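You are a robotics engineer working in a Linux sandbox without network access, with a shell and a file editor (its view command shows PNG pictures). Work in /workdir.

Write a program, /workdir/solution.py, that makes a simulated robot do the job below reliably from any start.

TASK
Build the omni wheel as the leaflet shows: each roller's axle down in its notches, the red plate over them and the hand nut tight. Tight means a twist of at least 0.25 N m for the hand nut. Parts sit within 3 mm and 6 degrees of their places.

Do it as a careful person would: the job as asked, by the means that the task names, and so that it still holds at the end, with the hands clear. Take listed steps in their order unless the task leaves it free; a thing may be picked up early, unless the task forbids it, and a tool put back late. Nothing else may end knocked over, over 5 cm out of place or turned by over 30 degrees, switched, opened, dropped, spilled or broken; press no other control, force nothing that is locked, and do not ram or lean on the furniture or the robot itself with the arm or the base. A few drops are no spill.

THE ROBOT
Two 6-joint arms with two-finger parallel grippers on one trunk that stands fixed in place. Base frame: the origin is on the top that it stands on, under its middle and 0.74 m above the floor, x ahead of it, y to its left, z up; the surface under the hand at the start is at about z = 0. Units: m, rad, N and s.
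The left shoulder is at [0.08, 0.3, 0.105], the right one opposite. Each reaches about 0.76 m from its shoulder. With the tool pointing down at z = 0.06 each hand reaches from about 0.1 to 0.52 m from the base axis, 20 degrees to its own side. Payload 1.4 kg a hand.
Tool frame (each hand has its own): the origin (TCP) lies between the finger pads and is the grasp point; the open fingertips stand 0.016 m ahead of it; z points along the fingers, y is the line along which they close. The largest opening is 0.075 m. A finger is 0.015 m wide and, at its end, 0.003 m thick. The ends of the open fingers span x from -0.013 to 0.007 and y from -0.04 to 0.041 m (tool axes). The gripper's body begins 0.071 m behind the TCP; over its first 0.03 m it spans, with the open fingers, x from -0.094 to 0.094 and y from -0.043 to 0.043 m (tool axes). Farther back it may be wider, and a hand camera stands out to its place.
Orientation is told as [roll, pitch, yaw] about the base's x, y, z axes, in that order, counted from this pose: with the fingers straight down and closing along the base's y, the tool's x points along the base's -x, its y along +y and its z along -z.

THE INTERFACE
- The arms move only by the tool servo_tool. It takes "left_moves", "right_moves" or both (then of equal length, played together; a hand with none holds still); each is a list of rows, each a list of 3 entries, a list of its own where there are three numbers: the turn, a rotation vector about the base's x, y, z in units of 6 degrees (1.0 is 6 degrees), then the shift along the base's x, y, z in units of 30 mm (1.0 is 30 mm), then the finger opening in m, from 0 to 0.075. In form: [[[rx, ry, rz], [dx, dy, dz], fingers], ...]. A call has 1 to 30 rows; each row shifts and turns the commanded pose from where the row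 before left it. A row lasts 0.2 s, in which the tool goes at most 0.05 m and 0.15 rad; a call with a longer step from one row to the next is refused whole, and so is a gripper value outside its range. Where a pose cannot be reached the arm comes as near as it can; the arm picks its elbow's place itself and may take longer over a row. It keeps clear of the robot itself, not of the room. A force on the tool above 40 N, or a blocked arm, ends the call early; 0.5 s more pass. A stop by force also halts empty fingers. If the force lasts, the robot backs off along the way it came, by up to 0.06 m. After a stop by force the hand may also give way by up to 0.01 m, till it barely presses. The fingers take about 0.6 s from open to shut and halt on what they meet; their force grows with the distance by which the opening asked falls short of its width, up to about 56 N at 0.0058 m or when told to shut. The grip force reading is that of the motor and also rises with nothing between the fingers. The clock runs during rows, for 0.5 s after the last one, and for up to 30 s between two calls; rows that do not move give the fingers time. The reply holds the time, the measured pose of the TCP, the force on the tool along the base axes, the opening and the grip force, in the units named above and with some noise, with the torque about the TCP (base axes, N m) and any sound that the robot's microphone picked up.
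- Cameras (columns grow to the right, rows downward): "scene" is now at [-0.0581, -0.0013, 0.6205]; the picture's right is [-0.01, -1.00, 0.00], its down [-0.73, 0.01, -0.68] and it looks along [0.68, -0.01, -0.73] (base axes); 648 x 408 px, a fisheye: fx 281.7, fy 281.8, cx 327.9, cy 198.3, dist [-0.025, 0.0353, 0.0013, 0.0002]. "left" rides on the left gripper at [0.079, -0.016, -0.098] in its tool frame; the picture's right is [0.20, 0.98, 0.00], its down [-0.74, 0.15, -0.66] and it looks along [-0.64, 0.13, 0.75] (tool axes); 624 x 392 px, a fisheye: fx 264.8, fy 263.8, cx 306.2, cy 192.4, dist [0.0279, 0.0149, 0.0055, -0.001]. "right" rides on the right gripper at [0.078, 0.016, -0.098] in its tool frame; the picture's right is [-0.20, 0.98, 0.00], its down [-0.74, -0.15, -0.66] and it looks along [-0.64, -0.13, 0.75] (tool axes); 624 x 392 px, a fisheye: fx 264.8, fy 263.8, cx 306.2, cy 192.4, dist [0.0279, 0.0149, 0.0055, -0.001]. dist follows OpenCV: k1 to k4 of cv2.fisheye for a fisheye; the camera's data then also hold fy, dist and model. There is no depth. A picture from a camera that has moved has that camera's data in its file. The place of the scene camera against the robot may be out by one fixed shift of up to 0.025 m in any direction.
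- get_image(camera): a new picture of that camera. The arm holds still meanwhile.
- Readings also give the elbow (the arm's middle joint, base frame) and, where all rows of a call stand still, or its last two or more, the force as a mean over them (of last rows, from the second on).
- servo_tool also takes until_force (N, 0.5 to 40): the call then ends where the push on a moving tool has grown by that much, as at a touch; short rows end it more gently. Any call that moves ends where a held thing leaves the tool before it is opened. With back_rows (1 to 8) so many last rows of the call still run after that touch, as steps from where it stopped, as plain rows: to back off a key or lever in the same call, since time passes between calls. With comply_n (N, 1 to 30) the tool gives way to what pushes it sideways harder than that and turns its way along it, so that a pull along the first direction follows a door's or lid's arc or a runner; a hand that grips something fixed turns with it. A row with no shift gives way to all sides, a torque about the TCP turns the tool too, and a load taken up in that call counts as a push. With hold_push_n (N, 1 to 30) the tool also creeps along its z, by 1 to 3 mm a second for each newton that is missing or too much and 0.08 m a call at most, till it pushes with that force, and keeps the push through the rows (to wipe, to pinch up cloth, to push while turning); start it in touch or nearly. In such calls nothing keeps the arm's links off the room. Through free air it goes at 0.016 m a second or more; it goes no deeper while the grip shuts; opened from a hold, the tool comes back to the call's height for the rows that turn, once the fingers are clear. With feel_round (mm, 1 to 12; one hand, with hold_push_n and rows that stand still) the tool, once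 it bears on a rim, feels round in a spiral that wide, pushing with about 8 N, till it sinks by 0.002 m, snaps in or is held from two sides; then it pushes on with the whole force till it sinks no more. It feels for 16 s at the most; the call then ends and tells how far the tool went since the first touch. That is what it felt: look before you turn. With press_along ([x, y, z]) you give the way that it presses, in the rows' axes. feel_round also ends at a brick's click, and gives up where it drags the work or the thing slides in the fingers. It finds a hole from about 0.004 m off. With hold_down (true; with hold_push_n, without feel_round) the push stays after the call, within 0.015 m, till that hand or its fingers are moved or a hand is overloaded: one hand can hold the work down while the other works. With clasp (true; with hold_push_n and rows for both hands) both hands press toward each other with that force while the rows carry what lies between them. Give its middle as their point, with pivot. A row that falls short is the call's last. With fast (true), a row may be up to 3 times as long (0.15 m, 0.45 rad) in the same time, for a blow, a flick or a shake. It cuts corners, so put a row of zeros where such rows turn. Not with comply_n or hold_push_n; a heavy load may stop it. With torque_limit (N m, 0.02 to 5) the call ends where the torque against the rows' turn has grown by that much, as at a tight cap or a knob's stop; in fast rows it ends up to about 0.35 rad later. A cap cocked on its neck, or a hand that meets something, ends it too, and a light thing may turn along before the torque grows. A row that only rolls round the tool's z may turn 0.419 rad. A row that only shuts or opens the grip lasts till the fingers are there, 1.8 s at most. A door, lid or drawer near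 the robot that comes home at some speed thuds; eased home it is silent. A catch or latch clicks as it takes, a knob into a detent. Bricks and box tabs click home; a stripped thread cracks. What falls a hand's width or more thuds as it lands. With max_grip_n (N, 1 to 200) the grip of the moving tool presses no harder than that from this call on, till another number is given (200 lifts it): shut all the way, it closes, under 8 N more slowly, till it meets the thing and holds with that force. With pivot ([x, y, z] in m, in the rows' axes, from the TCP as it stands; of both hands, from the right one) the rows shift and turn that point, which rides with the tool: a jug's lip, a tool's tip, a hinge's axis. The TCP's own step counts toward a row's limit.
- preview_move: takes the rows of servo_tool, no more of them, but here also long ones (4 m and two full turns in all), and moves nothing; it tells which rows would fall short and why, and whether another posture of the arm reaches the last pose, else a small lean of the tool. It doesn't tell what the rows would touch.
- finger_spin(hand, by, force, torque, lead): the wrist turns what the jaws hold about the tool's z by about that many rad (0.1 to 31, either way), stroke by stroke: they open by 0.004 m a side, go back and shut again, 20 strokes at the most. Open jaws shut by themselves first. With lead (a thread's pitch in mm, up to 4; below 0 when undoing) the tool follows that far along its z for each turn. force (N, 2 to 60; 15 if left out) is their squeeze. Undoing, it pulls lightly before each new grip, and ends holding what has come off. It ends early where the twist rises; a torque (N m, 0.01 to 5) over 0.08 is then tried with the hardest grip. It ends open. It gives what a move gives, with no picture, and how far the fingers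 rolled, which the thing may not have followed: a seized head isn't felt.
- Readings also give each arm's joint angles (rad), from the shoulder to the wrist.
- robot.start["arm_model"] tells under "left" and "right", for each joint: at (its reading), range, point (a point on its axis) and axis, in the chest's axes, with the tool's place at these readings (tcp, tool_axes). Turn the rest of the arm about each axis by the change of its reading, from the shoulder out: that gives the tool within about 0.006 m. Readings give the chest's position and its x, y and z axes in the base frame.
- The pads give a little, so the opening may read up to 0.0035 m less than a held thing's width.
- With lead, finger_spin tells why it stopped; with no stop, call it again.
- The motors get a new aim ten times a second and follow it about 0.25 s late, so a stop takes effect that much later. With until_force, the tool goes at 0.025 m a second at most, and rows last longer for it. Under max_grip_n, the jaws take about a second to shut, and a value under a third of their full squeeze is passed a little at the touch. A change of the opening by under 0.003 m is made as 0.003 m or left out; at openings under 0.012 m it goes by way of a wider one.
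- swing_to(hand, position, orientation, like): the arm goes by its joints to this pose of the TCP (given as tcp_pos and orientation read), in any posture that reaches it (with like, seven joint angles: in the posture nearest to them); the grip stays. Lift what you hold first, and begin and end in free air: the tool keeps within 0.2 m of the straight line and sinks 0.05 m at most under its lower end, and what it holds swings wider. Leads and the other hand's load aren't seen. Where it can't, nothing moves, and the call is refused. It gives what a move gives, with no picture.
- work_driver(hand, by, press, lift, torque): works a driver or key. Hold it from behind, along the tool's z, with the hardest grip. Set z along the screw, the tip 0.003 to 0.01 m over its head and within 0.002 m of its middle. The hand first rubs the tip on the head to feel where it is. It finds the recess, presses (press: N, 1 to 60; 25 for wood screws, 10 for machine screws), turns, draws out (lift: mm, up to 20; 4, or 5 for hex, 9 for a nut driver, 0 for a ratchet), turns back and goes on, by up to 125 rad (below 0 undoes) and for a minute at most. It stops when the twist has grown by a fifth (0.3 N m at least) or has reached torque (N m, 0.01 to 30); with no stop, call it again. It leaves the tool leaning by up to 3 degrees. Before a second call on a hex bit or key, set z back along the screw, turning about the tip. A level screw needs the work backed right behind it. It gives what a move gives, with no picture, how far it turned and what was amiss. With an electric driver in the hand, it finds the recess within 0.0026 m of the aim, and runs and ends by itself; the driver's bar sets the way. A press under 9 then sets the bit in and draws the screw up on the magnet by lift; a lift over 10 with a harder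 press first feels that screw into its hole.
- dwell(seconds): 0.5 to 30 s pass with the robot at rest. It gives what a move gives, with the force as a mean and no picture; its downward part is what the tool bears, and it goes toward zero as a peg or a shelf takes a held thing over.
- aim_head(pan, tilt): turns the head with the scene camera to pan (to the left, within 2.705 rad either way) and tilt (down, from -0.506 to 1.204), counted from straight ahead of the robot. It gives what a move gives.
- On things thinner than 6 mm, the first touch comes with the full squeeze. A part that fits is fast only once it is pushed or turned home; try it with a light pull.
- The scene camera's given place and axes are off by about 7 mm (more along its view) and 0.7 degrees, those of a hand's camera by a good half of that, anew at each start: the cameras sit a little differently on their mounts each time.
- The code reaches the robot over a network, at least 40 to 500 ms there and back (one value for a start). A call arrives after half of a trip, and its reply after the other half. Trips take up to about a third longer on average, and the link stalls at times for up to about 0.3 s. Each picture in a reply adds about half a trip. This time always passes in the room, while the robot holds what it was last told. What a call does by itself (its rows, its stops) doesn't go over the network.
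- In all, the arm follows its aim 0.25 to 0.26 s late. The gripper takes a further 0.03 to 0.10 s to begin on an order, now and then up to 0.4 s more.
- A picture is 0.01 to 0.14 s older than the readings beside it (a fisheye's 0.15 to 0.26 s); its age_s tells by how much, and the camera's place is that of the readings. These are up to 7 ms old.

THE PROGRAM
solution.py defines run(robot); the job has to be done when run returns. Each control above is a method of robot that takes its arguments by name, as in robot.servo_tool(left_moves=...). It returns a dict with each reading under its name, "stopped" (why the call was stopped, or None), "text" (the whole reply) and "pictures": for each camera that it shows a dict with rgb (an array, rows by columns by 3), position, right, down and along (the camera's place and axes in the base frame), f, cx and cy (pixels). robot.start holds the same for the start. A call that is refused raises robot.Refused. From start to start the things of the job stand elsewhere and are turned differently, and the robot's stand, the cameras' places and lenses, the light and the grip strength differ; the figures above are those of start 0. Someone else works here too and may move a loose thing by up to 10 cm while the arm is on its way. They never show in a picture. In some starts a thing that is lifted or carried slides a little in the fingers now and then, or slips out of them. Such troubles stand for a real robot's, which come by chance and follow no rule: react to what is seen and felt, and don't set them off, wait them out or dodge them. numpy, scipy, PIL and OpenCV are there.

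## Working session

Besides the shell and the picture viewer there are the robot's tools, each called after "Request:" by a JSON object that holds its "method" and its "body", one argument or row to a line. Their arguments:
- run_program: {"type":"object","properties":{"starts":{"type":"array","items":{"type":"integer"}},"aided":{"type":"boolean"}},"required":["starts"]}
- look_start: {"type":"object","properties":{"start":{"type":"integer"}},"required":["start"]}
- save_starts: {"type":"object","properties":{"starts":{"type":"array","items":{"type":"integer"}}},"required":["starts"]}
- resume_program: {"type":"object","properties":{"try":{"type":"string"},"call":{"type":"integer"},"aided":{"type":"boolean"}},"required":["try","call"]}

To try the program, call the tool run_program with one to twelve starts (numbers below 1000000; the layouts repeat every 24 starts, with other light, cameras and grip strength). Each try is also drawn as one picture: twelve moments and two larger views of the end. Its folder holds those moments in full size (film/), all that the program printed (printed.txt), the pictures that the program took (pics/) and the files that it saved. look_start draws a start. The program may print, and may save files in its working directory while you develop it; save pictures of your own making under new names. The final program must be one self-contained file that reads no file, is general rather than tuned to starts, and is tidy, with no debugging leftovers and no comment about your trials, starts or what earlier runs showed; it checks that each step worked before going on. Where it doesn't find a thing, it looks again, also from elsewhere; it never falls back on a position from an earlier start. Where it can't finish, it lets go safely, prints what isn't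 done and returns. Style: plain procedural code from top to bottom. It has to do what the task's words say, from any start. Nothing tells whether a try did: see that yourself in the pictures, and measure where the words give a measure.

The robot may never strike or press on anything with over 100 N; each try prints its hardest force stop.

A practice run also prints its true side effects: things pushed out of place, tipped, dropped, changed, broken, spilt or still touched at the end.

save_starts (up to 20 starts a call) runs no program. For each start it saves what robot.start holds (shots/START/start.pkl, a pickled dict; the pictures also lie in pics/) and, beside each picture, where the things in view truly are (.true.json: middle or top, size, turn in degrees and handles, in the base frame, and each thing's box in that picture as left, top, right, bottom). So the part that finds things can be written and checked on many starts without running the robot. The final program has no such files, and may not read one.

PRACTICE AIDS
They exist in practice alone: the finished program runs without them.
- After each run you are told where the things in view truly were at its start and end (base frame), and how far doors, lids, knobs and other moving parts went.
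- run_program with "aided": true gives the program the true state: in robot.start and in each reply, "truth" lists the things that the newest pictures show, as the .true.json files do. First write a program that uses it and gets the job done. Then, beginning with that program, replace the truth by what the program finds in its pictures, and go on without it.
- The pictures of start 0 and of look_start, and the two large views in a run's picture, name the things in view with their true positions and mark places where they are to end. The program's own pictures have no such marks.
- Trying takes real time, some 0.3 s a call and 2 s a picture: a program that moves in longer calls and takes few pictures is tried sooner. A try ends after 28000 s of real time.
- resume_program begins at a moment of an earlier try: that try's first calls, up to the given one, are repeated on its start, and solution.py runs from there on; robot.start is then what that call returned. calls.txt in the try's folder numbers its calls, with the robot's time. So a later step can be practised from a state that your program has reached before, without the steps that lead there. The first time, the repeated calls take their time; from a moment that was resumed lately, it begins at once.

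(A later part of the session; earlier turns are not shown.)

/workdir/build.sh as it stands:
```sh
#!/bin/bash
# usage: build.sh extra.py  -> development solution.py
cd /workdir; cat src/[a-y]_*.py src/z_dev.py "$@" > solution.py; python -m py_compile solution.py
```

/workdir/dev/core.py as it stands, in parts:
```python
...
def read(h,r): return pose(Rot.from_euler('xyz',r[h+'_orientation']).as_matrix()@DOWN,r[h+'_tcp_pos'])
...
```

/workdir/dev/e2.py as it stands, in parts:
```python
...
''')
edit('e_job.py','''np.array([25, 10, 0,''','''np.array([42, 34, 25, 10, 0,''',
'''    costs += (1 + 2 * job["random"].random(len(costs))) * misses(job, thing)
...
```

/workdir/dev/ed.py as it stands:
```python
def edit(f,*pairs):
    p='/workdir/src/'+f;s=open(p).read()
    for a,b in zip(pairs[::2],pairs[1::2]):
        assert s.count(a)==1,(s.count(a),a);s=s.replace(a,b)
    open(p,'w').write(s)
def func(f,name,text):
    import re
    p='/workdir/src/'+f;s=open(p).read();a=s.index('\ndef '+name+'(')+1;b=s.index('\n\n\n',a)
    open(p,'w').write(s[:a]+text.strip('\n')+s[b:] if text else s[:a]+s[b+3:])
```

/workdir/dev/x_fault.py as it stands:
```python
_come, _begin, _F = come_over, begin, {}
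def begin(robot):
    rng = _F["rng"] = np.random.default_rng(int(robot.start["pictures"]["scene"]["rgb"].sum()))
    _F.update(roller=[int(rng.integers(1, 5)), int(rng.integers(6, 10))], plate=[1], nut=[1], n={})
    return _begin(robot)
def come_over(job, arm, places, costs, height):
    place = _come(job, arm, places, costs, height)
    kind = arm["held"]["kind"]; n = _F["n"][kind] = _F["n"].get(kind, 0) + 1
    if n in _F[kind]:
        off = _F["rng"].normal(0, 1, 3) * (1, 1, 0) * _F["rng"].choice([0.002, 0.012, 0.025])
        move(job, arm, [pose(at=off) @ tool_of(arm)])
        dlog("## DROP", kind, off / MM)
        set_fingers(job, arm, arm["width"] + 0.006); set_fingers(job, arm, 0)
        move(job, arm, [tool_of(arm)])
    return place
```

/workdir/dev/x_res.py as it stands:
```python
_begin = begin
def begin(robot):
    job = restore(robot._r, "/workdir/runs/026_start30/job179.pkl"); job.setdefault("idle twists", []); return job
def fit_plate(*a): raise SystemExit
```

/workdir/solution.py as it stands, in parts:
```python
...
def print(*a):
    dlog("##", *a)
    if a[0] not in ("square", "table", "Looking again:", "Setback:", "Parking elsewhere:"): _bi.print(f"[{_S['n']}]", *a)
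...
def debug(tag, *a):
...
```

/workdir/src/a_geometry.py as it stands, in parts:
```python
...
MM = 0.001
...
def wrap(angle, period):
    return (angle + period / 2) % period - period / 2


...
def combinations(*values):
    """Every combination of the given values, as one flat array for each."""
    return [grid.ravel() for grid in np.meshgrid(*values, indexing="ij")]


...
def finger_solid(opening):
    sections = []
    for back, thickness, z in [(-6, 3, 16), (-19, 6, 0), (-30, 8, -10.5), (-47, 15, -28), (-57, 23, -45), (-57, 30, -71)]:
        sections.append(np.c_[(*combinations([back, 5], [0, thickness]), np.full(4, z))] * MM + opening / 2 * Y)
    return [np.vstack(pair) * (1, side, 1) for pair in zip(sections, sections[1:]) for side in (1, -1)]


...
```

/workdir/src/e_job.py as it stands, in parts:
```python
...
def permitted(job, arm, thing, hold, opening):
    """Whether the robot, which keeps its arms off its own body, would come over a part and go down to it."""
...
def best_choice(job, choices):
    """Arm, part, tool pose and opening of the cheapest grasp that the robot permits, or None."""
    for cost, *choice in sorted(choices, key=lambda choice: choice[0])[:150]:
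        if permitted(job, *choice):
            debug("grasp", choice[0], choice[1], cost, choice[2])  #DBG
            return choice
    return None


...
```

```bash
cd /workdir; cat src/b_vision.py | head -330
```

```text
# ---------------------------------------------------------------- pictures

def stated_camera(picture):
    axes = np.transpose([picture["right"], picture["down"], picture["along"]])
    return pose(Rotation.from_matrix(axes).as_matrix(), picture["position"])


def prepare(picture, camera, close=False):
    """Adds colour masks to a picture, and for each kind of part a layer in which it is bright."""
    rgb = picture["rgb"].astype(np.float32)
    red, green, blue = cv2.split(rgb)
    low, high = np.minimum(np.minimum(red, green), blue), np.maximum(np.maximum(red, green), blue)
    view = dict(picture, camera=camera, close=close, warm=red - blue, hub=(low + red) / 2, nut=low - 1.5 * high,
                roller=green - blue - np.maximum(red - green, 0), plate=red - 1.25 * green + 0.25 * blue)
    view["wheel"] = view["plate"] + 0.2 * low
    red, green, blue = cv2.split(cv2.GaussianBlur(rgb, (0, 0), 0.7))
    view["bright"] = high = np.maximum(np.maximum(red, green), blue)
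    view["yellow"] = (2 * green - blue - high > 0.22 * high + 4) & (red > 0.95 * green)
    view["red"] = (red - green > 0.12 * high + 6) & (red - 2 * green + blue > 0.06 * high + 6)
    blueness = (blue - red) / (high + 10)
    view["blue"] = blueness > 0.6 * np.percentile(blueness, 97)
    view["table"] = view["blue"] | (blue > 245) & (blue > red - 2)
    view["hidden"] = np.zeros(high.shape, bool)
    return view


def project(view, points):
    """The pixels at which a fisheye picture shows some points."""
    x, y, z = np.moveaxis(apply(inv(view["camera"]), points), -1, 0)
    off_axis = np.hypot(x, y) + 1e-12
    angle = np.arctan2(off_axis, z)
    scale = angle * np.polyval([*view["dist"][::-1], 1], np.minimum(angle, 1.7) ** 2) / off_axis
    return np.stack([view["cx"] + view["f"] * scale * x, view["cy"] + view["fy"] * scale * y], axis=-1)


def on_plane(view, pixels, height):
    """The points at a given height that some pixels show."""
    flat = (np.asarray(pixels) - (view["cx"], view["cy"])) / (view["f"], view["fy"])
    angles = np.linspace(0, 1.7, 400)
    radii = angles * np.polyval([*view["dist"][::-1], 1], angles**2)
    angle = np.interp(norm(flat, axis=-1, keepdims=True), radii, angles)
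    rays = np.concatenate([unit(flat) * np.sin(angle), np.cos(angle)], axis=-1) @ view["camera"][:3, :3].T
    eye = view["camera"][:3, 3]
    return eye + rays * (height - eye[2]) / np.minimum(rays[..., 2:], -1e-3)


def sample(layer, pixels, outside=0.0):
    places = np.reshape(pixels, (-1, 2)).T[::-1]
    return map_coordinates(layer, places, float, order=1, cval=outside).reshape(np.shape(pixels)[:-1])


def blurred(layer, pixels):
    return cv2.GaussianBlur(np.float32(layer), (0, 0), pixels)


def disc(radius):
    return cv2.getStructuringElement(cv2.MORPH_ELLIPSE, (2 * radius + 1, 2 * radius + 1))


def grown(mask, pixels):
    return cv2.dilate(np.uint8(mask), disc(pixels)) > 0


def mask_of(view, frame, pieces):
    """The pixels that a solid covers."""
    mask = np.zeros(view["hidden"].shape, np.uint8)
    for piece in pieces:
        cv2.fillConvexPoly(mask, cv2.convexHull(np.int32(project(view, apply(frame, piece)).round())), 1)
    return mask > 0


def in_picture(view, frame, points, tangents):
    """An outline's pixels and its outward normals there."""
    pixels = project(view, apply(frame, points))
    ahead = unit(project(view, apply(frame, points + 1e-4 * tangents)) - pixels)
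    return pixels, np.c_[-ahead[:, 1], ahead[:, 0]]


def find_edges(layer, pixels, normals, reach):
    """How far along each normal a layer falls, or a picture's colour changes, most steeply; and by how much."""
    offsets = np.arange(-reach - 1, reach + 1.01, 0.25)
    places = pixels[:, None] + offsets[:, None] * normals[:, None]
    profiles = np.dstack([sample(channel, places, np.nan) for channel in cv2.split(layer)])
    falls, offsets = np.nan_to_num(profiles[:, :-4] - profiles[:, 4:]), offsets[2:-2]
    falls = norm(falls, axis=-1) if layer.ndim == 3 else falls[..., 0]
    best = np.argmax(falls * np.exp(-0.5 * (offsets / reach) ** 2), axis=1)
    steepest = falls[np.arange(len(best)), best]
    weights = np.maximum(falls - 0.5 * steepest[:, None], 0) * (abs(offsets - offsets[best, None]) < 1.6)
    return weights @ offsets / (weights.sum(axis=1) + 1e-9), steepest


def fit_outline(view, layer, outline, guess, spread, reaches=(5, 3, 2, 1.5, 1.5), ignore=False):
    """Moves a pose, by about the spread along and about its own axes, till its outline lies on edges.

    Gives the pose, its covariance, the share of the outline in sight, and how much of that fits.
    """
    frame, prior = guess, np.diag(1 / np.square(spread))
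    for reach in reaches:
        points, tangents = outline(apply(inv(frame), view["camera"][:3, 3]))
        pixels, normals = in_picture(view, frame, points, tangents)
        offsets, falls = find_edges(view[layer], pixels, normals, reach)
        in_sight = sample(view["hidden"] | ignore, pixels, 1) == 0
        usable = in_sight * np.clip(falls / 4 - 0.5, 0, 1)
        slopes = np.stack([np.sum((project(view, apply(frame, points + 1e-5 * axis)) - pixels) * normals, axis=1)
                           for axis in (X, Y, Z)], axis=1) / 1e-5
        slopes = np.c_[slopes, np.cross(points, slopes)]
        moved, step = to_vector(inv(guess) @ frame), np.zeros(6)
        for tolerance in reach / np.array([1, 2, 3, 4, 4]):
            weighted = slopes.T * usable / (1 + ((offsets - slopes @ step) / tolerance) ** 2) / tolerance**2
            covariance = inv(weighted @ slopes + prior)
            step = covariance @ (weighted @ offsets - prior @ moved)
        frame = frame @ from_vector(step)
    fitting = (usable > 0.3) & (abs(offsets - slopes @ step) < 0.7)
    return {"pose": frame, "covariance": covariance, "seen": in_sight.mean(),
            "fit": fitting.sum() / max(in_sight.sum(), 20)}


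# ---------------------------------------------------------------- finding parts in a picture

def colour_match(view, kind, frame):
    """How well, from 0 to 1, the picture has a part's colour at a pose. In glare, rollers and wood look alike."""
    covered = mask_of(view, frame, solid(kind))
    inside, around = covered & ~view["hidden"], grown(covered, 5) & ~grown(covered, 1) & ~view["hidden"]
    if min(inside.sum(), around.sum()) < 12:
        return 0
    if kind == "nut":
        dark = view["bright"] < 0.85 * np.median(view["bright"][around])
        return int((dark & (abs(view["warm"]) < 0.35 * view["bright"] + 5))[inside].mean() > 0.5)
    if kind in SPOKED:
        return int((view["red"][inside].mean() > 0.4) == (kind != "hub"))
    if view["yellow"][inside].mean() > 0.15:
        return 1
    pale = (view["bright"] > 230) & (view[kind] > max(np.percentile(view[kind][around], 90), 0) + 10)
    return (pale[inside].mean() > 0.35) * (0.8 if view["close"] else 0.66)


def measure(view, kind, guess, reaches=(5, 3, 2, 1.5, 1.5), play=1.0):
    """Fits a part that rests near a guessed pose. The head camera is too far to tell height and tilt."""
    height, tilt = (8 * MM, 4 * DEG) if view["close"] else (1 * MM, 0.3 * DEG)
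    in_front = grown(view["yellow"] | view["red"], 2) if kind == "hub" else False
    spread = np.array([20 * MM, 20 * MM, height, tilt, tilt, 20 * DEG]) * play
    thing = fit_outline(view, kind, outline_of(kind), guess, spread, reaches, in_front)
    if view["close"] and kind != "hub" and (kind not in SPOKED or thing["fit"] < 0.9):
        # In shadow and in glare, a part's own colour fades before its edge does.
        sharper = fit_outline(view, "rgb", outline_of(kind), thing["pose"], spread, (2.5, 2, 2))
        thing = dict(sharper, fit=min(sharper["fit"], thing["fit"] + 0.15))
    if kind == "nut" and not view["close"]:  # from afar, many a dark corner looks like the nut
        thing["fit"] *= 0.3 + 0.45 * thing["seen"]
    return dict(thing, kind=kind, fit=thing["fit"] * colour_match(view, kind, thing["pose"]))


def believable(thing):
    return thing["fit"] > 0.62 and thing["seen"] > (0.15 if thing["kind"] == "hub" else 0.3)


def apart(thing, other):
    return norm(thing["pose"][:2, 3] - other["pose"][:2, 3])


def table_grid(middle, half, step, height=0.0):
    offsets = np.arange(-half, half + step / 2, step)
    x, y = np.meshgrid(middle[0] + offsets, middle[1] + offsets, indexing="ij")
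    return np.dstack([x, y, np.full_like(x, height)])


def likely_places(view, kind, middle, half):
    """Places near the middle that show eight spokes, or a blob of a small part's size; best first."""
    grid = table_grid(middle, half + RADIUS[kind], 2 * MM, SEEN_HEIGHT[kind])
    pixels = project(view, grid)
    known = sample(view["hidden"], pixels, 1) == 0
    plan = sample(view[kind] * ~(view["yellow"] & (kind == "hub")), pixels)
    if kind in SPOKED:
        x, y, _ = np.moveaxis(table_grid((0, 0), WHEEL_RADIUS, 2 * MM), -1, 0)
        pattern = np.exp(8j * np.arctan2(y, x)) * (abs(np.hypot(x, y) - 50 * MM) < 16 * MM)
        signs = np.tanh((plan - blurred(plan * known, 6) / (blurred(known, 6) + 1e-4)) / 15) * known
        match = np.hypot(cv2.filter2D(signs, -1, pattern.real), cv2.filter2D(signs, -1, pattern.imag))
        strength = match / abs(pattern).sum() / 0.09
    else:
        strength = blurred(cv2.morphologyEx(blurred(plan, 2), cv2.MORPH_TOPHAT, disc(15)) * known, 4) / 10
    peaks = (strength > 1) & (strength == cv2.dilate(strength, np.ones((11, 11))))
    return grid[peaks][np.argsort(-strength[peaks])][:3 if kind in SPOKED else 24]


def find_parts(view, kind, middle, half):
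    """What may be parts of a kind within a square of the table, the best fitting first."""
    outline, eye, found = outline_of(kind), view["camera"][:3, 3], []
    downhill = -np.dstack(np.gradient(blurred(view[kind], 1.2 if view["close"] else 0.6))[::-1])
    downhill /= norm(downhill, axis=-1, keepdims=True) + 4
    shifts = table_grid((0, 0), (18 if view["close"] else 10.5) * MM, 1.5 * MM).reshape(-1, 3)
    for x, y, _ in likely_places(view, kind, middle, half):
        place, guesses = np.array([x, y, REST_HEIGHT[kind]]), []
        rises = np.outer([-6, 0, 7, 15, 24, 33] if view["close"] else [0], eye - place) * MM / (eye - place)[2]
        for turned in pose(turn(Z, np.arange(12) / 12 * SYMMETRY[kind]), place):
            edges = outline(apply(inv(turned), eye))
            for guess in pose(at=rises) @ turned:
                pixels, normals = in_picture(view, guess, *edges)
                moves = project(view, guess[:3, 3] + shifts) - project(view, guess[:3, 3])
                slopes = cv2.remap(downhill, np.float32(pixels + moves[:, None]), None, cv2.INTER_LINEAR)
                contrasts = slopes.reshape(len(shifts), -1) @ normals.ravel() / len(normals)
                guesses.append((contrasts.max(), pose(at=shifts[contrasts.argmax()]) @ guess))
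        reaches = (7, 5, 3, 2, 1.5, 1.5) if view["close"] else (2, 1.5, 1.5)
        thing = measure(view, kind, max(guesses, key=lambda scored: scored[0])[1], reaches)
        if view["close"] and 0.25 < thing["fit"] < 0.8:
            thing = measure(view, kind, thing["pose"], reaches)
        level = kind != "nut" or thing["pose"][2, 2] > np.cos(25 * DEG)
        if thing["fit"] > 0.4 and level and -0.025 < thing["pose"][2, 3] - REST_HEIGHT[kind] < 0.045:
            found.append(thing)
    found.sort(key=lambda thing: -thing["fit"])
    return [thing for k, thing in enumerate(found) if all(apart(thing, other) > 18 * MM for other in found[:k])]


def square_turn(view, thing):
    """The turn, 0 or 45 degrees, that lays a hub's or plate's x axis square to its post or hole."""
    squares = [(10 * MM, HUB_TOP), (7.5 * MM, POST_TOP)] if thing["kind"] == "hub" else [(10.1 * MM, BOSS_TOP)]
    corners = np.array([[1, 1], [-1, 1], [-1, -1], [1, -1], [1, 1]])
    edges = along_lines([np.c_[half * corners, np.full(5, height)] for half, height in squares], 1 * MM)
    contrasts = []
    for angle in (0, 45 * DEG):
        pixels, normals = in_picture(view, thing["pose"] @ pose(turn(Z, angle)), *edges)
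        layer = view[thing["kind"]]
        contrasts.append(np.sqrt(abs(sample(layer, pixels + normals) - sample(layer, pixels - normals))).mean())
    print("square", thing["kind"], np.round(contrasts, 2))  #DBG
    return 45 * DEG * np.argmax(contrasts)


# ---------------------------------------------------------------- the room, from the head camera

def true_head_camera(view, bases):
    """The head camera's pose, corrected by the edges of the plates that the arms stand on."""
    eye = view["camera"][:3, 3]
    edge = np.array([[36, 45, 0], [36, 100, 0], [-36, 100, 0], [-36, 45, 0]]) * MM
    lines = [base - eye - np.sign(base[1]) * edge[k:k + 2] for base in bases for k in range(3)]
    edges = along_lines(lines, 5 * MM)
    found = fit_outline(view, "warm", lambda _: edges, pose(at=eye), [20 * MM] * 3 + [0.4 * DEG] * 3,
                        (14, 10, 6, 3, 2, 1.5))
    return pose(at=eye) @ inv(found["pose"]) @ view["camera"] if found["fit"] > 0.5 else view["camera"]


def leaflet_points(across, up):
    """Points on the leaflet's printed side; across runs from -1 to 1 and up from 0 to 1."""
    return np.stack(np.broadcast_arrays(across, up, up), axis=-1) * LEAFLET + 2 * MM * Z


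def find_leaflet(view):
    """The pose of the leaflet's lower edge. It is a white, printed board that leans back on the blue table."""
    x, y, yaw = combinations(np.arange(0.15, 0.8, 0.02), np.arange(-0.55, 0.56, 0.02), np.arange(-170, -9, 5) * DEG)
    guesses = pose(turn(Z, yaw), np.c_[x, y, 0 * x])
    paper = view["hub"] + 2 * np.minimum(view["warm"], 0)
    view["paper"] = cv2.morphologyEx(paper, cv2.MORPH_CLOSE, np.ones((3, 3), np.uint8))
    paper, ink, table = blurred(view["paper"], 1.5) / 100, blurred(view["yellow"] | view["red"], 5), view["blue"]
    across, up = np.linspace(-0.9, 0.9, 6), np.linspace(0.1, 0.9, 4)

    def rim(side, foot):
        return np.vstack([leaflet_points(across, foot), leaflet_points(across, 1 - foot),
                          leaflet_points(side, up), leaflet_points(-side, up)])

    def at(layer, points):
        return sample(layer, project(view, apply(guesses, points)))

    score = 4 * at(ink, leaflet_points(*combinations([-0.6, -0.1, 0.3, 0.7], [0.25, 0.7]))).mean(axis=1)
    score += (at(table, leaflet_points(across, -0.08)) - at(table, leaflet_points(across, 0.08))).mean(axis=1)
    likely = np.argsort(-score)[:6000]
    guesses = guesses[likely]
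    score = score[likely] + 3 * np.tanh(at(paper, rim(0.94, 0.04)) - at(paper, rim(1.1, -0.07))).mean(axis=1)
    edges = along_lines([leaflet_points([-1, 1, 1, -1, -1], [0, 0, 1, 1, 0])], 10 * MM)
    spread = [30 * MM, 30 * MM, 3 * MM, 0.4 * DEG, 0.4 * DEG, 10 * DEG]
    fits = [fit_outline(view, "paper", lambda _: edges, guess, spread, (8, 5, 3, 2, 2))
            for guess in guesses[np.argsort(-score)[:6]]]
    found = max(fits, key=lambda fit: fit["fit"])
    if found["fit"] < 0.6:
        return None
    return pose(turn(Z, heading(found["pose"])), found["pose"][:3, 3] * (1, 1, 0))


def leaflet_mask(view, leaflet):
    front = along_lines([leaflet_points([-1, 1, 1, -1, -1], [0, 0, 1, 1, 0])], 10 * MM)[0]
    mask = np.zeros(view["hidden"].shape, np.uint8)
    cv2.fillPoly(mask, [np.int32(project(view, apply(leaflet, front)))], 1)
    return mask > 0


def find_table(view, leaflet):
    """The table's edges as outward normals and distances; the first is the one along the wall."""
    grid = table_grid((0.4, 0), 1.1, 5 * MM)
    pixels = project(view, grid)
    outward = -np.dstack(np.gradient(blurred(sample(view["table"], pixels), 2)))
    on_edge = (norm(outward, axis=-1) > 0.03) & ~grown(sample(view["hidden"], pixels, 1) > 0, 3)
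    inside = grid[~grown(sample(view["blue"], pixels) < 0.5, 3)]

    def edge(normal):
        steps = np.percentile(inside @ normal, 98) + np.arange(0, 0.4, 0.01)
        votes = np.histogram(grid[on_edge] @ normal, steps, weights=outward[on_edge] @ normal[:2])[0]
        return votes.max(), steps[votes.argmax()] + 5 * MM

    rectangles = [turn(Z, heading(leaflet) + (angle + np.arange(4) * 90) * DEG) @ X for angle in range(50, 131)]
    normals = max(rectangles, key=lambda rectangle: sum(edge(normal)[0] for normal in rectangle))
    support, distances = np.transpose([edge(normal) for normal in normals])
    print("table", np.round(support), np.round(distances, 2), np.round(normals[0], 2))  #DBG
    return normals, np.where(support > 8, distances, [normals[0] @ leaflet[:3, 3] + 0.25, 1.5, 1.5, 1.5])
```

```bash
cd /workdir; cp -r src src_v5; cd dev; python - <<'E'
from ed import *
edit('e_job.py','''    for cost, *choice in sorted(choices, key=lambda choice: choice[0])[:150]:
        if permitted(job, *choice):
            debug("grasp", choice[0], choice[1], cost, choice[2])  #DBG''','''    for _, *choice in sorted(choices, key=lambda choice: choice[0])[:150]:
        if permitted(job, *choice):
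            debug("grasp", choice[0], choice[1], _, choice[2])  #DBG''')
E
cd ..; cat > clean.sh <<'E'
#!/bin/bash
# the finished solution.py
cd /workdir; for f in src/[a-y]_*.py; do grep -v '#DBG$' $f; echo; echo; done | python -c "
import sys,re
s=re.sub(r'\n{4,}','\n\n\n',sys.stdin.read()).rstrip()+'\n'
open('solution.py','w').write(s)"; python -m py_compile solution.py; wc solution.py
E
chmod +x clean.sh; ./clean.sh; grep -n 'debug\|DBG\|_Proxy\|truth\|open(' solution.py | head; awk 'length>120' solution.py | wc -l; awk 'length>120 {print NR": "length}' solution.py; python - <<'E'
import ast
src=open('/workdir/solution.py').read(); t=ast.parse(src)
loads={n.id for n in ast.walk(t) if isinstance(n,ast.Name) and isinstance(n.ctx,ast.Load)}
for n in t.body:
    if isinstance(n,ast.FunctionDef):
        if n.name not in loads and n.name!='run': print('unused fn',n.name)
        l={m.id for m in ast.walk(n) if isinstance(m,ast.Name) and isinstance(m.ctx,ast.Load)}
        s={m.id for m in ast.walk(n) if isinstance(m,ast.Name) and isinstance(m.ctx,ast.Store)}|{a.arg for m in ast.walk(n) if isinstance(m,ast.arguments) for a in m.args}
        if s-l-{'_'}: print(n.name,s-l-{'_'})
    elif isinstance(n,ast.Assign):
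        for m in ast.walk(n.targets[0]):
            if isinstance(m,ast.Name) and m.id not in loads: print('unused',m.id)
    elif isinstance(n,(ast.Import,ast.ImportFrom)):
        for a in n.names:
            if (a.asname or a.name) not in loads: print('unused import',a.name)
E
```

```text
 1583 10611 80328 solution.py
3
249: 122
1174: 122
1318: 126
unused fn wrap
```

```bash
cd /workdir; grep -n 'wrap(' src/*.py dev/x_fault.py dev/load.py dev/x_res.py | head; sed -n '249p;1174p;1318p' solution.py
```

```text
src/a_geometry.py:92:def wrap(angle, period):
    for back, thickness, z in [(-6, 3, 16), (-19, 6, 0), (-30, 8, -10.5), (-47, 15, -28), (-57, 23, -45), (-57, 30, -71)]:
    """Takes a part and lifts it; one that can't be taken where it lies is only drawn nearer. Tells whether it is held."""
    """Lines the held part up over a place on the wheel, and lowers it till it bears. Gives where it stands off that place."""
```

```bash
cd /workdir/dev; python - <<'E'
from ed import *
edit('a_geometry.py','''def wrap(angle, period):
    return (angle + period / 2) % period - period / 2


''','',
'''    sections = []
    for back, thickness, z in [(-6, 3, 16), (-19, 6, 0), (-30, 8, -10.5), (-47, 15, -28), (-57, 23, -45), (-57, 30, -71)]:
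        sections.append(np.c_[(*combinations([back, 5], [0, thickness]), np.full(4, z))] * MM + opening / 2 * Y)
''','''    profile = [(-6, 3, 16), (-19, 6, 0), (-30, 8, -10.5), (-47, 15, -28), (-57, 23, -45), (-57, 30, -71)]
    sections = [np.c_[(*combinations([back, 5], [0, thickness]), np.full(4, z))] * MM + opening / 2 * Y
                for back, thickness, z in profile]
''')
edit('e_job.py','''"""Takes a part and lifts it; one that can't be taken where it lies is only drawn nearer. Tells whether it is held."""''','''"""Takes a part and lifts it, or only draws it nearer if it is out of reach. Tells whether it is held."""''',
'''"""Lines the held part up over a place on the wheel, and lowers it till it bears. Gives where it stands off that place."""''','''"""Lines the held part up over a place on the wheel and lowers it till it bears. Gives how far off it is."""''')
E
cd ..; ./clean.sh
```

```text
 1579 10596 80227 solution.py
```

Request:
{"method": "run_program", "body": {
  "starts": [100,101,102,103,104,105,106,107,108,109,110,111]
}}

```text
start 100: the program ran to its end; ended at 1097 s after 498 calls; force stops 0; side effects: none; picture: runs/030_start100/film.png
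truly, at the start (base frame, m): omni wheel hub middle [0.385, -0.181, 0.026], turned -33.0 degrees; rubber roller middle [0.297, 0.124, 0.012], turned 119.0 degrees; rubber roller middle [0.263, -0.246, 0.012], turned 106.0 degrees; rubber roller middle [0.139, -0.206, 0.012], turned 36.0 degrees; rubber roller middle [0.252, -0.111, 0.012], turned 58.0 degrees; rubber roller middle [0.366, -0.036, 0.012], turned -64.0 degrees; rubber roller middle [0.431, -0.552, 0.012], turned -62.0 degrees; rubber roller middle [0.312, -0.418, 0.012], turned -71.0 degrees; rubber roller middle [0.548, -0.219, 0.012], turned 95.0 degrees; clamp plate middle [0.671, -0.386, 0.009], turned 169.0 degrees; hand nut middle [0.123, 0.204, 0.009], turned -68.0 degrees; roller rack middle [0.473, -0.326, 0.004], turned -45.0 degrees; leaflet middle [0.613, -0.005, 0.133], turned -42.0 degrees; roller rack middle [0.169, -0.022, 0.004], turned -45.0 degrees
truly, at the end (base frame, m): omni wheel hub middle [0.383, -0.185, 0.026], turned 135.0 degrees; rubber roller middle [0.342, -0.144, 0.014], turned -135.0 degrees; rubber roller middle [0.325, -0.186, 0.014], turned -90.0 degrees; rubber roller middle [0.342, -0.227, 0.014], turned 135.0 degrees; rubber roller middle [0.424, -0.225, 0.014], turned -135.0 degrees; rubber roller middle [0.441, -0.184, 0.014], turned 90.0 degrees; rubber roller middle [0.383, -0.127, 0.014], turned -180.0 degrees; rubber roller middle [0.424, -0.144, 0.014], turned 135.0 degrees; rubber roller middle [0.383, -0.243, 0.014], turned -180.0 degrees; clamp plate middle [0.383, -0.185, 0.026], turned -44.0 degrees; hand nut middle [0.383, -0.185, 0.044], turned 157.0 degrees; roller rack middle [0.473, -0.326, 0.004], turned -45.0 degrees; roller rack middle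 [0.169, -0.022, 0.004], turned -45.0 degrees; leaflet middle [0.613, -0.005, 0.133], turned -42.0 degrees
Setback: the right arm was stopped: stopped in row 9 (right hand): the held thing left the tool; the commanded pose is now the measured one
The wheel is built; the nut took 0.42 N m.

start 101: the program ran to its end; ended at 3632 s after 1352 calls; force stops 0; side effects: none; picture: runs/030_start101/film.png
truly, at the start (base frame, m): omni wheel hub middle [0.308, -0.277, 0.026], turned -56.0 degrees; rubber roller middle [0.486, -0.203, 0.012], turned -168.0 degrees; rubber roller middle [0.379, -0.119, 0.012], turned -126.0 degrees; rubber roller middle [0.115, -0.02, 0.012], turned -169.0 degrees; rubber roller middle [0.393, -0.201, 0.012], turned -96.0 degrees; rubber roller middle [0.417, -0.434, 0.012], turned -106.0 degrees; rubber roller middle [0.585, -0.278, 0.012], turned -65.0 degrees; rubber roller middle [0.777, -0.349, 0.012], turned -167.0 degrees; rubber roller middle [0.521, -0.509, 0.012], turned -134.0 degrees; clamp plate middle [0.626, -0.596, 0.009], turned -49.0 degrees; hand nut middle [0.261, 0.122, 0.009], turned 161.0 degrees; roller rack middle [0.508, -0.361, 0.004], turned -45.0 degrees; leaflet middle [0.626, -0.05, 0.133], turned -37.0 degrees; roller rack middle [0.204, -0.057, 0.004], turned -45.0 degrees
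truly, at the end (base frame, m): omni wheel hub middle [0.308, -0.277, 0.026], turned -56.0 degrees; rubber roller middle [0.319, -0.22, 0.014], turned 169.0 degrees; rubber roller middle [0.276, -0.229, 0.014], turned -146.0 degrees; rubber roller middle [0.26, -0.31, 0.014], turned 124.0 degrees; rubber roller middle [0.364, -0.288, 0.014], turned -101.0 degrees; rubber roller middle [0.34, -0.325, 0.014], turned -146.0 degrees; rubber roller middle [0.355, -0.244, 0.014], turned -56.0 degrees; rubber roller middle [0.783, -0.385, 0.012], turned -144.0 degrees; rubber roller middle [0.296, -0.334, 0.014], turned 169.0 degrees; clamp plate middle [0.626, -0.596, 0.009], turned -49.0 degrees; hand nut middle [0.261, 0.122, 0.009], turned 161.0 degrees; roller rack middle [0.508, -0.361, 0.004], turned -45.0 degrees; roller rack middle [0.204, -0.057, 0.004], turned -45.0 degrees
Setback: the right hand can't get at the roller
Setback: the roller is not where it was last seen
Setback: the roller is not where it was last seen
Setback: the roller is not where it was last seen
Setback: no loose roller is to be found within reach
Setback: no loose roller is to be found within reach
Setback: no loose roller is to be found within reach
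Setback: no loose roller is to be found within reach
Setback: no loose roller is to be found within reach
Setback: no loose roller is to be found within reach
Setback: no loose roller is to be found within reach
Setback: no loose roller is to be found within reach
Setback: no loose roller is to be found within reach
Setback: no loose roller is to be found within reach
Setback: no loose roller is to be found within reach
Setback: no loose roller is to be found within reach
Setback: no loose roller is to be found within reach
Setback: no loose roller is to be found within reach
Setback: no loose roller is to be found within reach
Setback: no loose roller is to be found within reach
Not done: 1 rollers are not seated, the plate is not on and the hand nut is not tight.

start 102: the program ran to its end; ended at 1104 s after 480 calls; force stops 0; side effects: none; picture: runs/030_start102/film.png
truly, at the start (base frame, m): omni wheel hub middle [0.365, -0.12, 0.026], turned -45.0 degrees; rubber roller middle [0.184, -0.134, 0.012], turned 27.0 degrees; rubber roller middle [0.296, -0.027, 0.012], turned 17.0 degrees; rubber roller middle [-0.014, 0.216, 0.012], turned 99.0 degrees; rubber roller middle [0.105, 0.069, 0.012], turned 173.0 degrees; rubber roller middle [0.441, -0.225, 0.012], turned -99.0 degrees; rubber roller middle [0.595, -0.332, 0.012], turned 6.0 degrees; rubber roller middle [0.301, -0.331, 0.012], turned -146.0 degrees; rubber roller middle [0.233, -0.184, 0.012], turned -117.0 degrees; clamp plate middle [0.674, -0.438, 0.009], turned 121.0 degrees; hand nut middle [0.224, 0.155, 0.009], turned 124.0 degrees; roller rack middle [0.473, -0.326, 0.004], turned -45.0 degrees; leaflet middle [0.531, 0.063, 0.133], turned -34.0 degrees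; roller rack middle [0.169, -0.022, 0.004], turned -45.0 degrees
truly, at the end (base frame, m): omni wheel hub middle [0.364, -0.124, 0.026], turned 157.0 degrees; rubber roller middle [0.387, -0.071, 0.014], turned 156.0 degrees; rubber roller middle [0.385, -0.178, 0.014], turned -158.0 degrees; rubber roller middle [0.342, -0.07, 0.014], turned 22.0 degrees; rubber roller middle [0.341, -0.178, 0.014], turned -23.0 degrees; rubber roller middle [0.31, -0.146, 0.014], turned 112.0 degrees; rubber roller middle [0.311, -0.101, 0.014], turned -113.0 degrees; rubber roller middle [0.418, -0.102, 0.014], turned 112.0 degrees; rubber roller middle [0.417, -0.147, 0.014], turned 67.0 degrees; clamp plate middle [0.364, -0.124, 0.026], turned -23.0 degrees; hand nut middle [0.364, -0.124, 0.044], turned -43.0 degrees; roller rack middle [0.473, -0.326, 0.004], turned -45.0 degrees; roller rack middle [0.169, -0.022, 0.004], turned -45.0 degrees; leaflet middle [0.531, 0.063, 0.133], turned -34.0 degrees
Setback: the left arm fell short by 44 mm
The wheel is built; the nut took 0.42 N m.

start 103: the program ran to its end; ended at 992 s after 478 calls; force stops 0; side effects: none; picture: runs/030_start103/film.png
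truly, at the start (base frame, m): omni wheel hub middle [0.312, -0.253, 0.026], turned 136.0 degrees; rubber roller middle [0.112, -0.081, 0.017], turned -133.0 degrees; rubber roller middle [0.197, -0.031, 0.012], turned -19.0 degrees; rubber roller middle [0.256, -0.392, 0.012], turned -57.0 degrees; rubber roller middle [0.282, -0.125, 0.012], turned 61.0 degrees; rubber roller middle [0.553, -0.437, 0.012], turned -159.0 degrees; rubber roller middle [0.184, -0.488, 0.012], turned -19.0 degrees; rubber roller middle [0.49, -0.309, 0.012], turned 32.0 degrees; rubber roller middle [0.601, -0.536, 0.012], turned 13.0 degrees; clamp plate middle [0.453, -0.58, 0.009], turned 125.0 degrees; hand nut middle [0.15, -0.256, 0.009], turned 84.0 degrees; leaflet middle [0.363, -0.004, 0.133], turned -45.0 degrees; roller rack middle [0.402, -0.397, 0.004], turned -45.0 degrees; roller rack middle [0.098, -0.093, 0.004], turned -45.0 degrees
truly, at the end (base frame, m): omni wheel hub middle [0.325, -0.259, 0.026], turned 10.0 degrees; rubber roller middle [0.277, -0.226, 0.014], turned 54.0 degrees; rubber roller middle [0.358, -0.212, 0.014], turned 145.0 degrees; rubber roller middle [0.315, -0.202, 0.014], turned -171.0 degrees; rubber roller middle [0.382, -0.249, 0.014], turned -80.0 degrees; rubber roller middle [0.268, -0.269, 0.014], turned 99.0 degrees; rubber roller middle [0.372, -0.292, 0.014], turned -125.0 degrees; rubber roller middle [0.334, -0.316, 0.014], turned -170.0 degrees; rubber roller middle [0.292, -0.307, 0.014], turned 145.0 degrees; clamp plate middle [0.325, -0.259, 0.026], turned 100.0 degrees; hand nut middle [0.325, -0.259, 0.044], turned 94.0 degrees; roller rack middle [0.402, -0.397, 0.004], turned -45.0 degrees; roller rack middle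 [0.097, -0.092, 0.004], turned -45.0 degrees; leaflet middle [0.363, -0.004, 0.133], turned -45.0 degrees
The wheel is built; the nut took 0.49 N m.

start 104: the program ran to its end; ended at 925 s after 464 calls; force stops 0; side effects: none; picture: runs/030_start104/film.png
truly, at the start (base frame, m): omni wheel hub middle [0.335, -0.166, 0.026], turned 85.0 degrees; rubber roller middle [0.147, -0.061, 0.012], turned 4.0 degrees; rubber roller middle [0.359, 0.165, 0.012], turned 117.0 degrees; rubber roller middle [0.349, -0.271, 0.012], turned -12.0 degrees; rubber roller middle [0.359, -0.04, 0.012], turned 38.0 degrees; rubber roller middle [0.196, -0.303, 0.012], turned -163.0 degrees; rubber roller middle [0.091, -0.496, 0.012], turned -56.0 degrees; rubber roller middle [0.213, -0.2, 0.012], turned -87.0 degrees; rubber roller middle [0.416, -0.439, 0.012], turned 26.0 degrees; clamp plate middle [0.194, -0.599, 0.009], turned 178.0 degrees; hand nut middle [0.376, 0.088, 0.009], turned -30.0 degrees; roller rack middle [0.246, -0.425, 0.004], turned -66.0 degrees; leaflet middle [0.555, -0.116, 0.133], turned -79.0 degrees; roller rack middle [0.254, 0.015, 0.004], turned -90.0 degrees
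truly, at the end (base frame, m): omni wheel hub middle [0.348, -0.164, 0.026], turned -97.0 degrees; rubber roller middle [0.394, -0.129, 0.014], turned 128.0 degrees; rubber roller middle [0.341, -0.222, 0.014], turned 173.0 degrees; rubber roller middle [0.356, -0.107, 0.014], turned 172.0 degrees; rubber roller middle [0.383, -0.211, 0.014], turned -142.0 degrees; rubber roller middle [0.302, -0.2, 0.014], turned -53.0 degrees; rubber roller middle [0.291, -0.157, 0.014], turned -98.0 degrees; rubber roller middle [0.406, -0.172, 0.014], turned 82.0 degrees; rubber roller middle [0.313, -0.119, 0.014], turned -143.0 degrees; clamp plate middle [0.348, -0.164, 0.026], turned 83.0 degrees; hand nut middle [0.348, -0.164, 0.044], turned 114.0 degrees; roller rack middle [0.246, -0.425, 0.004], turned -66.0 degrees; leaflet middle [0.555, -0.116, 0.133], turned -79.0 degrees; roller rack middle [0.254, 0.015, 0.004], turned -90.0 degrees
The wheel is built; the nut took 0.41 N m.

start 105: the program ran to its end; ended at 882 s after 411 calls; force stops 0; side effects: none; picture: runs/030_start105/film.png
truly, at the start (base frame, m): omni wheel hub middle [0.269, -0.307, 0.026], turned -83.0 degrees; rubber roller middle [0.273, -0.015, 0.012], turned -7.0 degrees; rubber roller middle [0.338, -0.182, 0.012], turned 147.0 degrees; rubber roller middle [0.188, -0.079, 0.017], turned 35.0 degrees; rubber roller middle [0.43, -0.206, 0.012], turned -118.0 degrees; rubber roller middle [0.579, -0.24, 0.012], turned -61.0 degrees; rubber roller middle [0.473, -0.112, 0.012], turned -36.0 degrees; rubber roller middle [0.509, -0.182, 0.012], turned 42.0 degrees; rubber roller middle [0.403, -0.43, 0.012], turned -125.0 degrees; clamp plate middle [0.628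, -0.536, 0.009], turned 87.0 degrees; hand nut middle [0.127, 0.089, 0.009], turned 154.0 degrees; roller rack middle [0.508, -0.361, 0.004], turned -45.0 degrees; leaflet middle [0.548, 0.057, 0.133], turned -33.0 degrees; roller rack middle [0.158, -0.073, 0.004], turned -16.0 degrees
truly, at the end (base frame, m): omni wheel hub middle [0.279, -0.312, 0.026], turned 155.0 degrees; rubber roller middle [0.331, -0.336, 0.014], turned -115.0 degrees; rubber roller middle [0.298, -0.367, 0.014], turned 20.0 degrees; rubber roller middle [0.333, -0.292, 0.014], turned -71.0 degrees; rubber roller middle [0.224, -0.332, 0.014], turned 109.0 degrees; rubber roller middle [0.303, -0.259, 0.014], turned 154.0 degrees; rubber roller middle [0.226, -0.288, 0.014], turned -115.0 degrees; rubber roller middle [0.259, -0.257, 0.014], turned -160.0 degrees; rubber roller middle [0.254, -0.365, 0.014], turned 155.0 degrees; clamp plate middle [0.279, -0.312, 0.026], turned -25.0 degrees; hand nut middle [0.279, -0.312, 0.044], turned 28.0 degrees; roller rack middle [0.508, -0.361, 0.004], turned -45.0 degrees; roller rack middle [0.158, -0.073, 0.004], turned -16.0 degrees; leaflet middle [0.548, 0.057, 0.133], turned -33.0 degrees
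The wheel is built; the nut took 0.38 N m.

start 106: the program ran to its end; ended at 997 s after 466 calls; force stops 0; side effects: none; picture: runs/030_start106/film.png
truly, at the start (base frame, m): omni wheel hub middle [0.386, -0.14, 0.026], turned 151.0 degrees; rubber roller middle [0.162, -0.215, 0.012], turned 59.0 degrees; rubber roller middle [0.217, -0.231, 0.012], turned -131.0 degrees; rubber roller middle [0.281, 0.188, 0.012], turned -130.0 degrees; rubber roller middle [0.317, -0.033, 0.012], turned -175.0 degrees; rubber roller middle [0.332, -0.285, 0.012], turned -104.0 degrees; rubber roller middle [0.291, -0.389, 0.012], turned -110.0 degrees; rubber roller middle [0.547, -0.204, 0.012], turned 129.0 degrees; rubber roller middle [0.458, -0.378, 0.017], turned 44.0 degrees; clamp plate middle [0.607, -0.409, 0.009], turned -134.0 degrees; hand nut middle [0.202, 0.116, 0.009], turned 60.0 degrees; roller rack middle [0.473, -0.326, 0.004], turned -45.0 degrees; leaflet middle [0.552, 0.059, 0.133], turned -35.0 degrees; roller rack middle [0.169, -0.022, 0.004], turned -45.0 degrees
truly, at the end (base frame, m): omni wheel hub middle [0.383, -0.162, 0.026], turned -43.0 degrees; rubber roller middle [0.325, -0.163, 0.014], turned 92.0 degrees; rubber roller middle [0.425, -0.201, 0.014], turned 47.0 degrees; rubber roller middle [0.381, -0.103, 0.014], turned 1.0 degrees; rubber roller middle [0.343, -0.204, 0.014], turned -44.0 degrees; rubber roller middle [0.441, -0.16, 0.014], turned 91.0 degrees; rubber roller middle [0.423, -0.12, 0.014], turned 136.0 degrees; rubber roller middle [0.385, -0.22, 0.014], turned 2.0 degrees; rubber roller middle [0.34, -0.122, 0.014], turned -134.0 degrees; clamp plate middle [0.383, -0.162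, 0.026], turned 46.0 degrees; hand nut middle [0.383, -0.162, 0.044], turned -143.0 degrees; roller rack middle [0.473, -0.325, 0.004], turned -45.0 degrees; roller rack middle [0.169, -0.022, 0.004], turned -45.0 degrees; leaflet middle [0.552, 0.059, 0.133], turned -35.0 degrees
Setback: the roller is not where it was last seen
Setback: the roller is not where it was last seen
The wheel is built; the nut took 0.41 N m.

start 107: the program ran to its end; ended at 1005 s after 427 calls; force stops 0; side effects: none; picture: runs/030_start107/film.png
truly, at the start (base frame, m): omni wheel hub middle [0.325, -0.243, 0.026], turned -56.0 degrees; rubber roller middle [0.092, 0.089, 0.012], turned 169.0 degrees; rubber roller middle [0.292, -0.057, 0.012], turned 2.0 degrees; rubber roller middle [0.226, 0.101, 0.012], turned 82.0 degrees; rubber roller middle [0.271, -0.122, 0.012], turned -26.0 degrees; rubber roller middle [0.213, -0.278, 0.012], turned 140.0 degrees; rubber roller middle [0.379, -0.354, 0.012], turned -155.0 degrees; rubber roller middle [0.419, -0.235, 0.012], turned -103.0 degrees; clamp plate middle [0.687, -0.568, 0.009], turned 24.0 degrees; hand nut middle [0.237, 0.002, 0.009], turned 114.0 degrees; roller rack middle [0.491, -0.316, 0.004], turned -49.0 degrees; leaflet middle [0.505, -0.03, 0.133], turned -50.0 degrees; roller rack middle [0.169, -0.093, 0.004], turned -45.0 degrees
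truly, at the end (base frame, m): omni wheel hub middle [0.33, -0.235, 0.026], turned 140.0 degrees; rubber roller middle [0.334, -0.292, 0.014], turned 4.0 degrees; rubber roller middle [0.373, -0.272, 0.014], turned -130.0 degrees; rubber roller middle [0.325, -0.177, 0.014], turned -176.0 degrees; rubber roller middle [0.292, -0.279, 0.014], turned 140.0 degrees; rubber roller middle [0.367, -0.19, 0.014], turned -41.0 degrees; rubber roller middle [0.285, -0.197, 0.014], turned 50.0 degrees; rubber roller middle [0.272, -0.239, 0.014], turned 94.0 degrees; rubber roller middle [0.388, -0.23, 0.014], turned 94.0 degrees; clamp plate middle [0.33, -0.235, 0.026], turned -131.0 degrees; hand nut middle [0.33, -0.235, 0.044], turned -65.0 degrees; roller rack middle [0.491, -0.316, 0.004], turned -49.0 degrees; roller rack middle [0.169, -0.093, 0.004], turned -45.0 degrees; leaflet middle [0.505, -0.03, 0.133], turned -50.0 degrees
The wheel is built; the nut took 0.46 N m.

start 108: the program ran to its end; ended at 1083 s after 430 calls; force stops 0; side effects: none; picture: runs/030_start108/film.png
truly, at the start (base frame, m): omni wheel hub middle [0.27, -0.339, 0.026], turned 52.0 degrees; rubber roller middle [0.211, 0.021, 0.012], turned 95.0 degrees; rubber roller middle [0.149, -0.24, 0.012], turned -97.0 degrees; rubber roller middle [0.447, -0.224, 0.012], turned -172.0 degrees; rubber roller middle [0.36, -0.185, 0.012], turned -141.0 degrees; rubber roller middle [0.305, -0.215, 0.012], turned 46.0 degrees; rubber roller middle [0.594, -0.282, 0.012], turned 8.0 degrees; rubber roller middle [0.493, -0.506, 0.012], turned -174.0 degrees; rubber roller middle [0.48, -0.405, 0.017], turned 178.0 degrees; clamp plate middle [0.61, -0.584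, 0.009], turned 32.0 degrees; hand nut middle [0.092, 0.048, 0.009], turned -106.0 degrees; leaflet middle [0.496, 0.004, 0.133], turned -56.0 degrees; roller rack middle [0.473, -0.397, 0.004], turned -45.0 degrees; roller rack middle [0.169, -0.093, 0.004], turned -45.0 degrees
truly, at the end (base frame, m): omni wheel hub middle [0.268, -0.342, 0.026], turned -97.0 degrees; rubber roller middle [0.21, -0.335, 0.014], turned -98.0 degrees; rubber roller middle [0.325, -0.35, 0.014], turned 82.0 degrees; rubber roller middle [0.303, -0.388, 0.014], turned 37.0 degrees; rubber roller middle [0.261, -0.4, 0.014], turned -7.0 degrees; rubber roller middle [0.232, -0.296, 0.014], turned -143.0 degrees; rubber roller middle [0.275, -0.284, 0.014], turned 173.0 degrees; rubber roller middle [0.314, -0.307, 0.014], turned -53.0 degrees; rubber roller middle [0.222, -0.378, 0.014], turned -53.0 degrees; clamp plate middle [0.268, -0.343, 0.026], turned -98.0 degrees; hand nut middle [0.268, -0.342, 0.044], turned 108.0 degrees; roller rack middle [0.473, -0.397, 0.004], turned -45.0 degrees; roller rack middle [0.169, -0.093, 0.004], turned -45.0 degrees; leaflet middle [0.496, 0.004, 0.133], turned -56.0 degrees
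The wheel is built; the nut took 0.49 N m.

start 109: the program ran to its end; ended at 943 s after 442 calls; force stops 0; side effects: none; picture: runs/030_start109/film.png
truly, at the start (base frame, m): omni wheel hub middle [0.188, -0.052, 0.026], turned 31.0 degrees; rubber roller middle [0.438, 0.279, 0.012], turned -174.0 degrees; rubber roller middle [0.35, 0.048, 0.012], turned -6.0 degrees; rubber roller middle [0.27, 0.434, 0.012], turned 167.0 degrees; rubber roller middle [0.056, 0.09, 0.012], turned 126.0 degrees; rubber roller middle [0.228, -0.32, 0.012], turned 120.0 degrees; rubber roller middle [0.365, -0.122, 0.012], turned 91.0 degrees; rubber roller middle [0.331, -0.059, 0.012], turned 130.0 degrees; rubber roller middle [0.395, -0.286, 0.012], turned 105.0 degrees; clamp plate middle [0.364, -0.422, 0.009], turned 73.0 degrees; hand nut middle [0.445, 0.408, 0.009], turned 129.0 degrees; roller rack middle [0.342, 0.18, 0.004], turned -111.0 degrees; roller rack middle [0.254, -0.215, 0.004], turned -90.0 degrees; leaflet middle [0.567, -0.005, 0.133], turned -83.0 degrees
truly, at the end (base frame, m): omni wheel hub middle [0.197, -0.048, 0.026], turned -145.0 degrees; rubber roller middle [0.244, -0.015, 0.014], turned 124.0 degrees; rubber roller middle [0.253, -0.058, 0.014], turned -100.0 degrees; rubber roller middle [0.229, -0.096, 0.014], turned -146.0 degrees; rubber roller middle [0.14, -0.037, 0.014], turned -100.0 degrees; rubber roller middle [0.207, 0.01, 0.014], turned -11.0 degrees; rubber roller middle [0.149, -0.081, 0.014], turned -56.0 degrees; rubber roller middle [0.186, -0.105, 0.014], turned -11.0 degrees; rubber roller middle [0.164, 0.0, 0.014], turned 34.0 degrees; clamp plate middle [0.197, -0.048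, 0.026], turned 35.0 degrees; hand nut middle [0.197, -0.048, 0.044], turned 36.0 degrees; roller rack middle [0.254, -0.215, 0.004], turned -90.0 degrees; leaflet middle [0.567, -0.005, 0.133], turned -83.0 degrees; roller rack middle [0.342, 0.18, 0.004], turned -111.0 degrees
The wheel is built; the nut took 0.46 N m.

start 110: the program ran to its end; ended at 1049 s after 462 calls; force stops 0; side effects: none; picture: runs/030_start110/film.png
truly, at the start (base frame, m): omni wheel hub middle [0.314, -0.2, 0.026], turned 140.0 degrees; rubber roller middle [0.22, 0.143, 0.012], turned -160.0 degrees; rubber roller middle [0.42, -0.042, 0.012], turned 180.0 degrees; rubber roller middle [0.359, -0.06, 0.012], turned -46.0 degrees; rubber roller middle [0.264, -0.094, 0.012], turned -81.0 degrees; rubber roller middle [0.412, -0.146, 0.012], turned 31.0 degrees; rubber roller middle [0.545, -0.242, 0.012], turned 149.0 degrees; rubber roller middle [0.184, -0.299, 0.012], turned -178.0 degrees; rubber roller middle [0.634, -0.3, 0.012], turned -58.0 degrees; clamp plate middle [0.573, -0.468, 0.009], turned 30.0 degrees; hand nut middle [0.178, -0.162, 0.009], turned 4.0 degrees; roller rack middle [0.473, -0.326, 0.004], turned -45.0 degrees; leaflet middle [0.559, 0.055, 0.133], turned -44.0 degrees; roller rack middle [0.169, -0.022, 0.004], turned -45.0 degrees
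truly, at the end (base frame, m): omni wheel hub middle [0.312, -0.196, 0.026], turned 36.0 degrees; rubber roller middle [0.37, -0.205, 0.014], turned 81.0 degrees; rubber roller middle [0.255, -0.187, 0.014], turned 81.0 degrees; rubber roller middle [0.303, -0.253, 0.014], turned 171.0 degrees; rubber roller middle [0.322, -0.139, 0.014], turned 171.0 degrees; rubber roller middle [0.36, -0.162, 0.014], turned -54.0 degrees; rubber roller middle [0.347, -0.243, 0.014], turned 36.0 degrees; rubber roller middle [0.279, -0.149, 0.014], turned 36.0 degrees; rubber roller middle [0.265, -0.23, 0.014], turned -54.0 degrees; clamp plate middle [0.312, -0.196, 0.026], turned 36.0 degrees; hand nut middle [0.312, -0.196, 0.044], turned 1.0 degrees; roller rack middle [0.473, -0.326, 0.004], turned -45.0 degrees; roller rack middle [0.169, -0.022, 0.004], turned -45.0 degrees; leaflet middle [0.559, 0.055, 0.133], turned -44.0 degrees
Setback: the fingers don't get down beside the plate
The wheel is built; the nut took 0.53 N m.

start 111: the program ran to its end; ended at 913 s after 444 calls; force stops 0; side effects: none; picture: runs/030_start111/film.png
truly, at the start (base frame, m): omni wheel hub middle [0.39, -0.188, 0.026], turned -17.0 degrees; rubber roller middle [0.297, 0.063, 0.012], turned -20.0 degrees; rubber roller middle [0.043, 0.073, 0.012], turned -9.0 degrees; rubber roller middle [0.126, 0.058, 0.012], turned -103.0 degrees; rubber roller middle [0.076, -0.097, 0.012], turned 128.0 degrees; rubber roller middle [0.222, -0.122, 0.012], turned 154.0 degrees; rubber roller middle [0.586, -0.248, 0.012], turned -12.0 degrees; rubber roller middle [0.413, -0.436, 0.012], turned 115.0 degrees; rubber roller middle [0.297, -0.32, 0.012], turned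 -123.0 degrees; clamp plate middle [0.691, -0.394, 0.009], turned -109.0 degrees; hand nut middle [0.308, -0.02, 0.009], turned 106.0 degrees; roller rack middle [0.473, -0.326, 0.004], turned -45.0 degrees; leaflet middle [0.6, -0.019, 0.133], turned -51.0 degrees; roller rack middle [0.169, -0.022, 0.004], turned -45.0 degrees
truly, at the end (base frame, m): omni wheel hub middle [0.4, -0.207, 0.026], turned 150.0 degrees; rubber roller middle [0.344, -0.222, 0.014], turned 105.0 degrees; rubber roller middle [0.35, -0.177, 0.014], turned -120.0 degrees; rubber roller middle [0.415, -0.263, 0.014], turned 15.0 degrees; rubber roller middle [0.385, -0.15, 0.014], turned -166.0 degrees; rubber roller middle [0.45, -0.236, 0.014], turned -120.0 degrees; rubber roller middle [0.371, -0.257, 0.014], turned 150.0 degrees; rubber roller middle [0.429, -0.156, 0.014], turned -30.0 degrees; rubber roller middle [0.456, -0.192, 0.014], turned 104.0 degrees; clamp plate middle [0.4, -0.206, 0.026], turned 60.0 degrees; hand nut middle [0.4, -0.207, 0.044], turned 32.0 degrees; roller rack middle [0.473, -0.326, 0.004], turned -45.0 degrees; roller rack middle [0.169, -0.022, 0.004], turned -45.0 degrees; leaflet middle [0.6, -0.019, 0.133], turned -51.0 degrees
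The wheel is built; the nut took 0.41 N m.
```

```bash
cd /workdir; cp solution.py sol_clean_030.py; grep -n 'left the tool' runs/030_start100/calls.txt | cut -c1-250; head -5 runs/030_start100/calls.txt | cut -c1-250; ls runs/030_start100 runs/030_start100/pics | head -20
```

```text
1 1.2 s aim_head
2 2.4 s dwell
3 2.6 s get_image
4 3.7 s get_image
5 7.3 s servo_tool
runs/030_start100:
calls.txt
film
film.png
pics
printed.txt
solution.py

runs/030_start100/pics:
000_left.json
000_left.png
000_right.json
000_right.png
000_scene.json
000_scene.png
003_scene.json
003_scene.png
004_scene.json
004_scene.png
006_left.json
```

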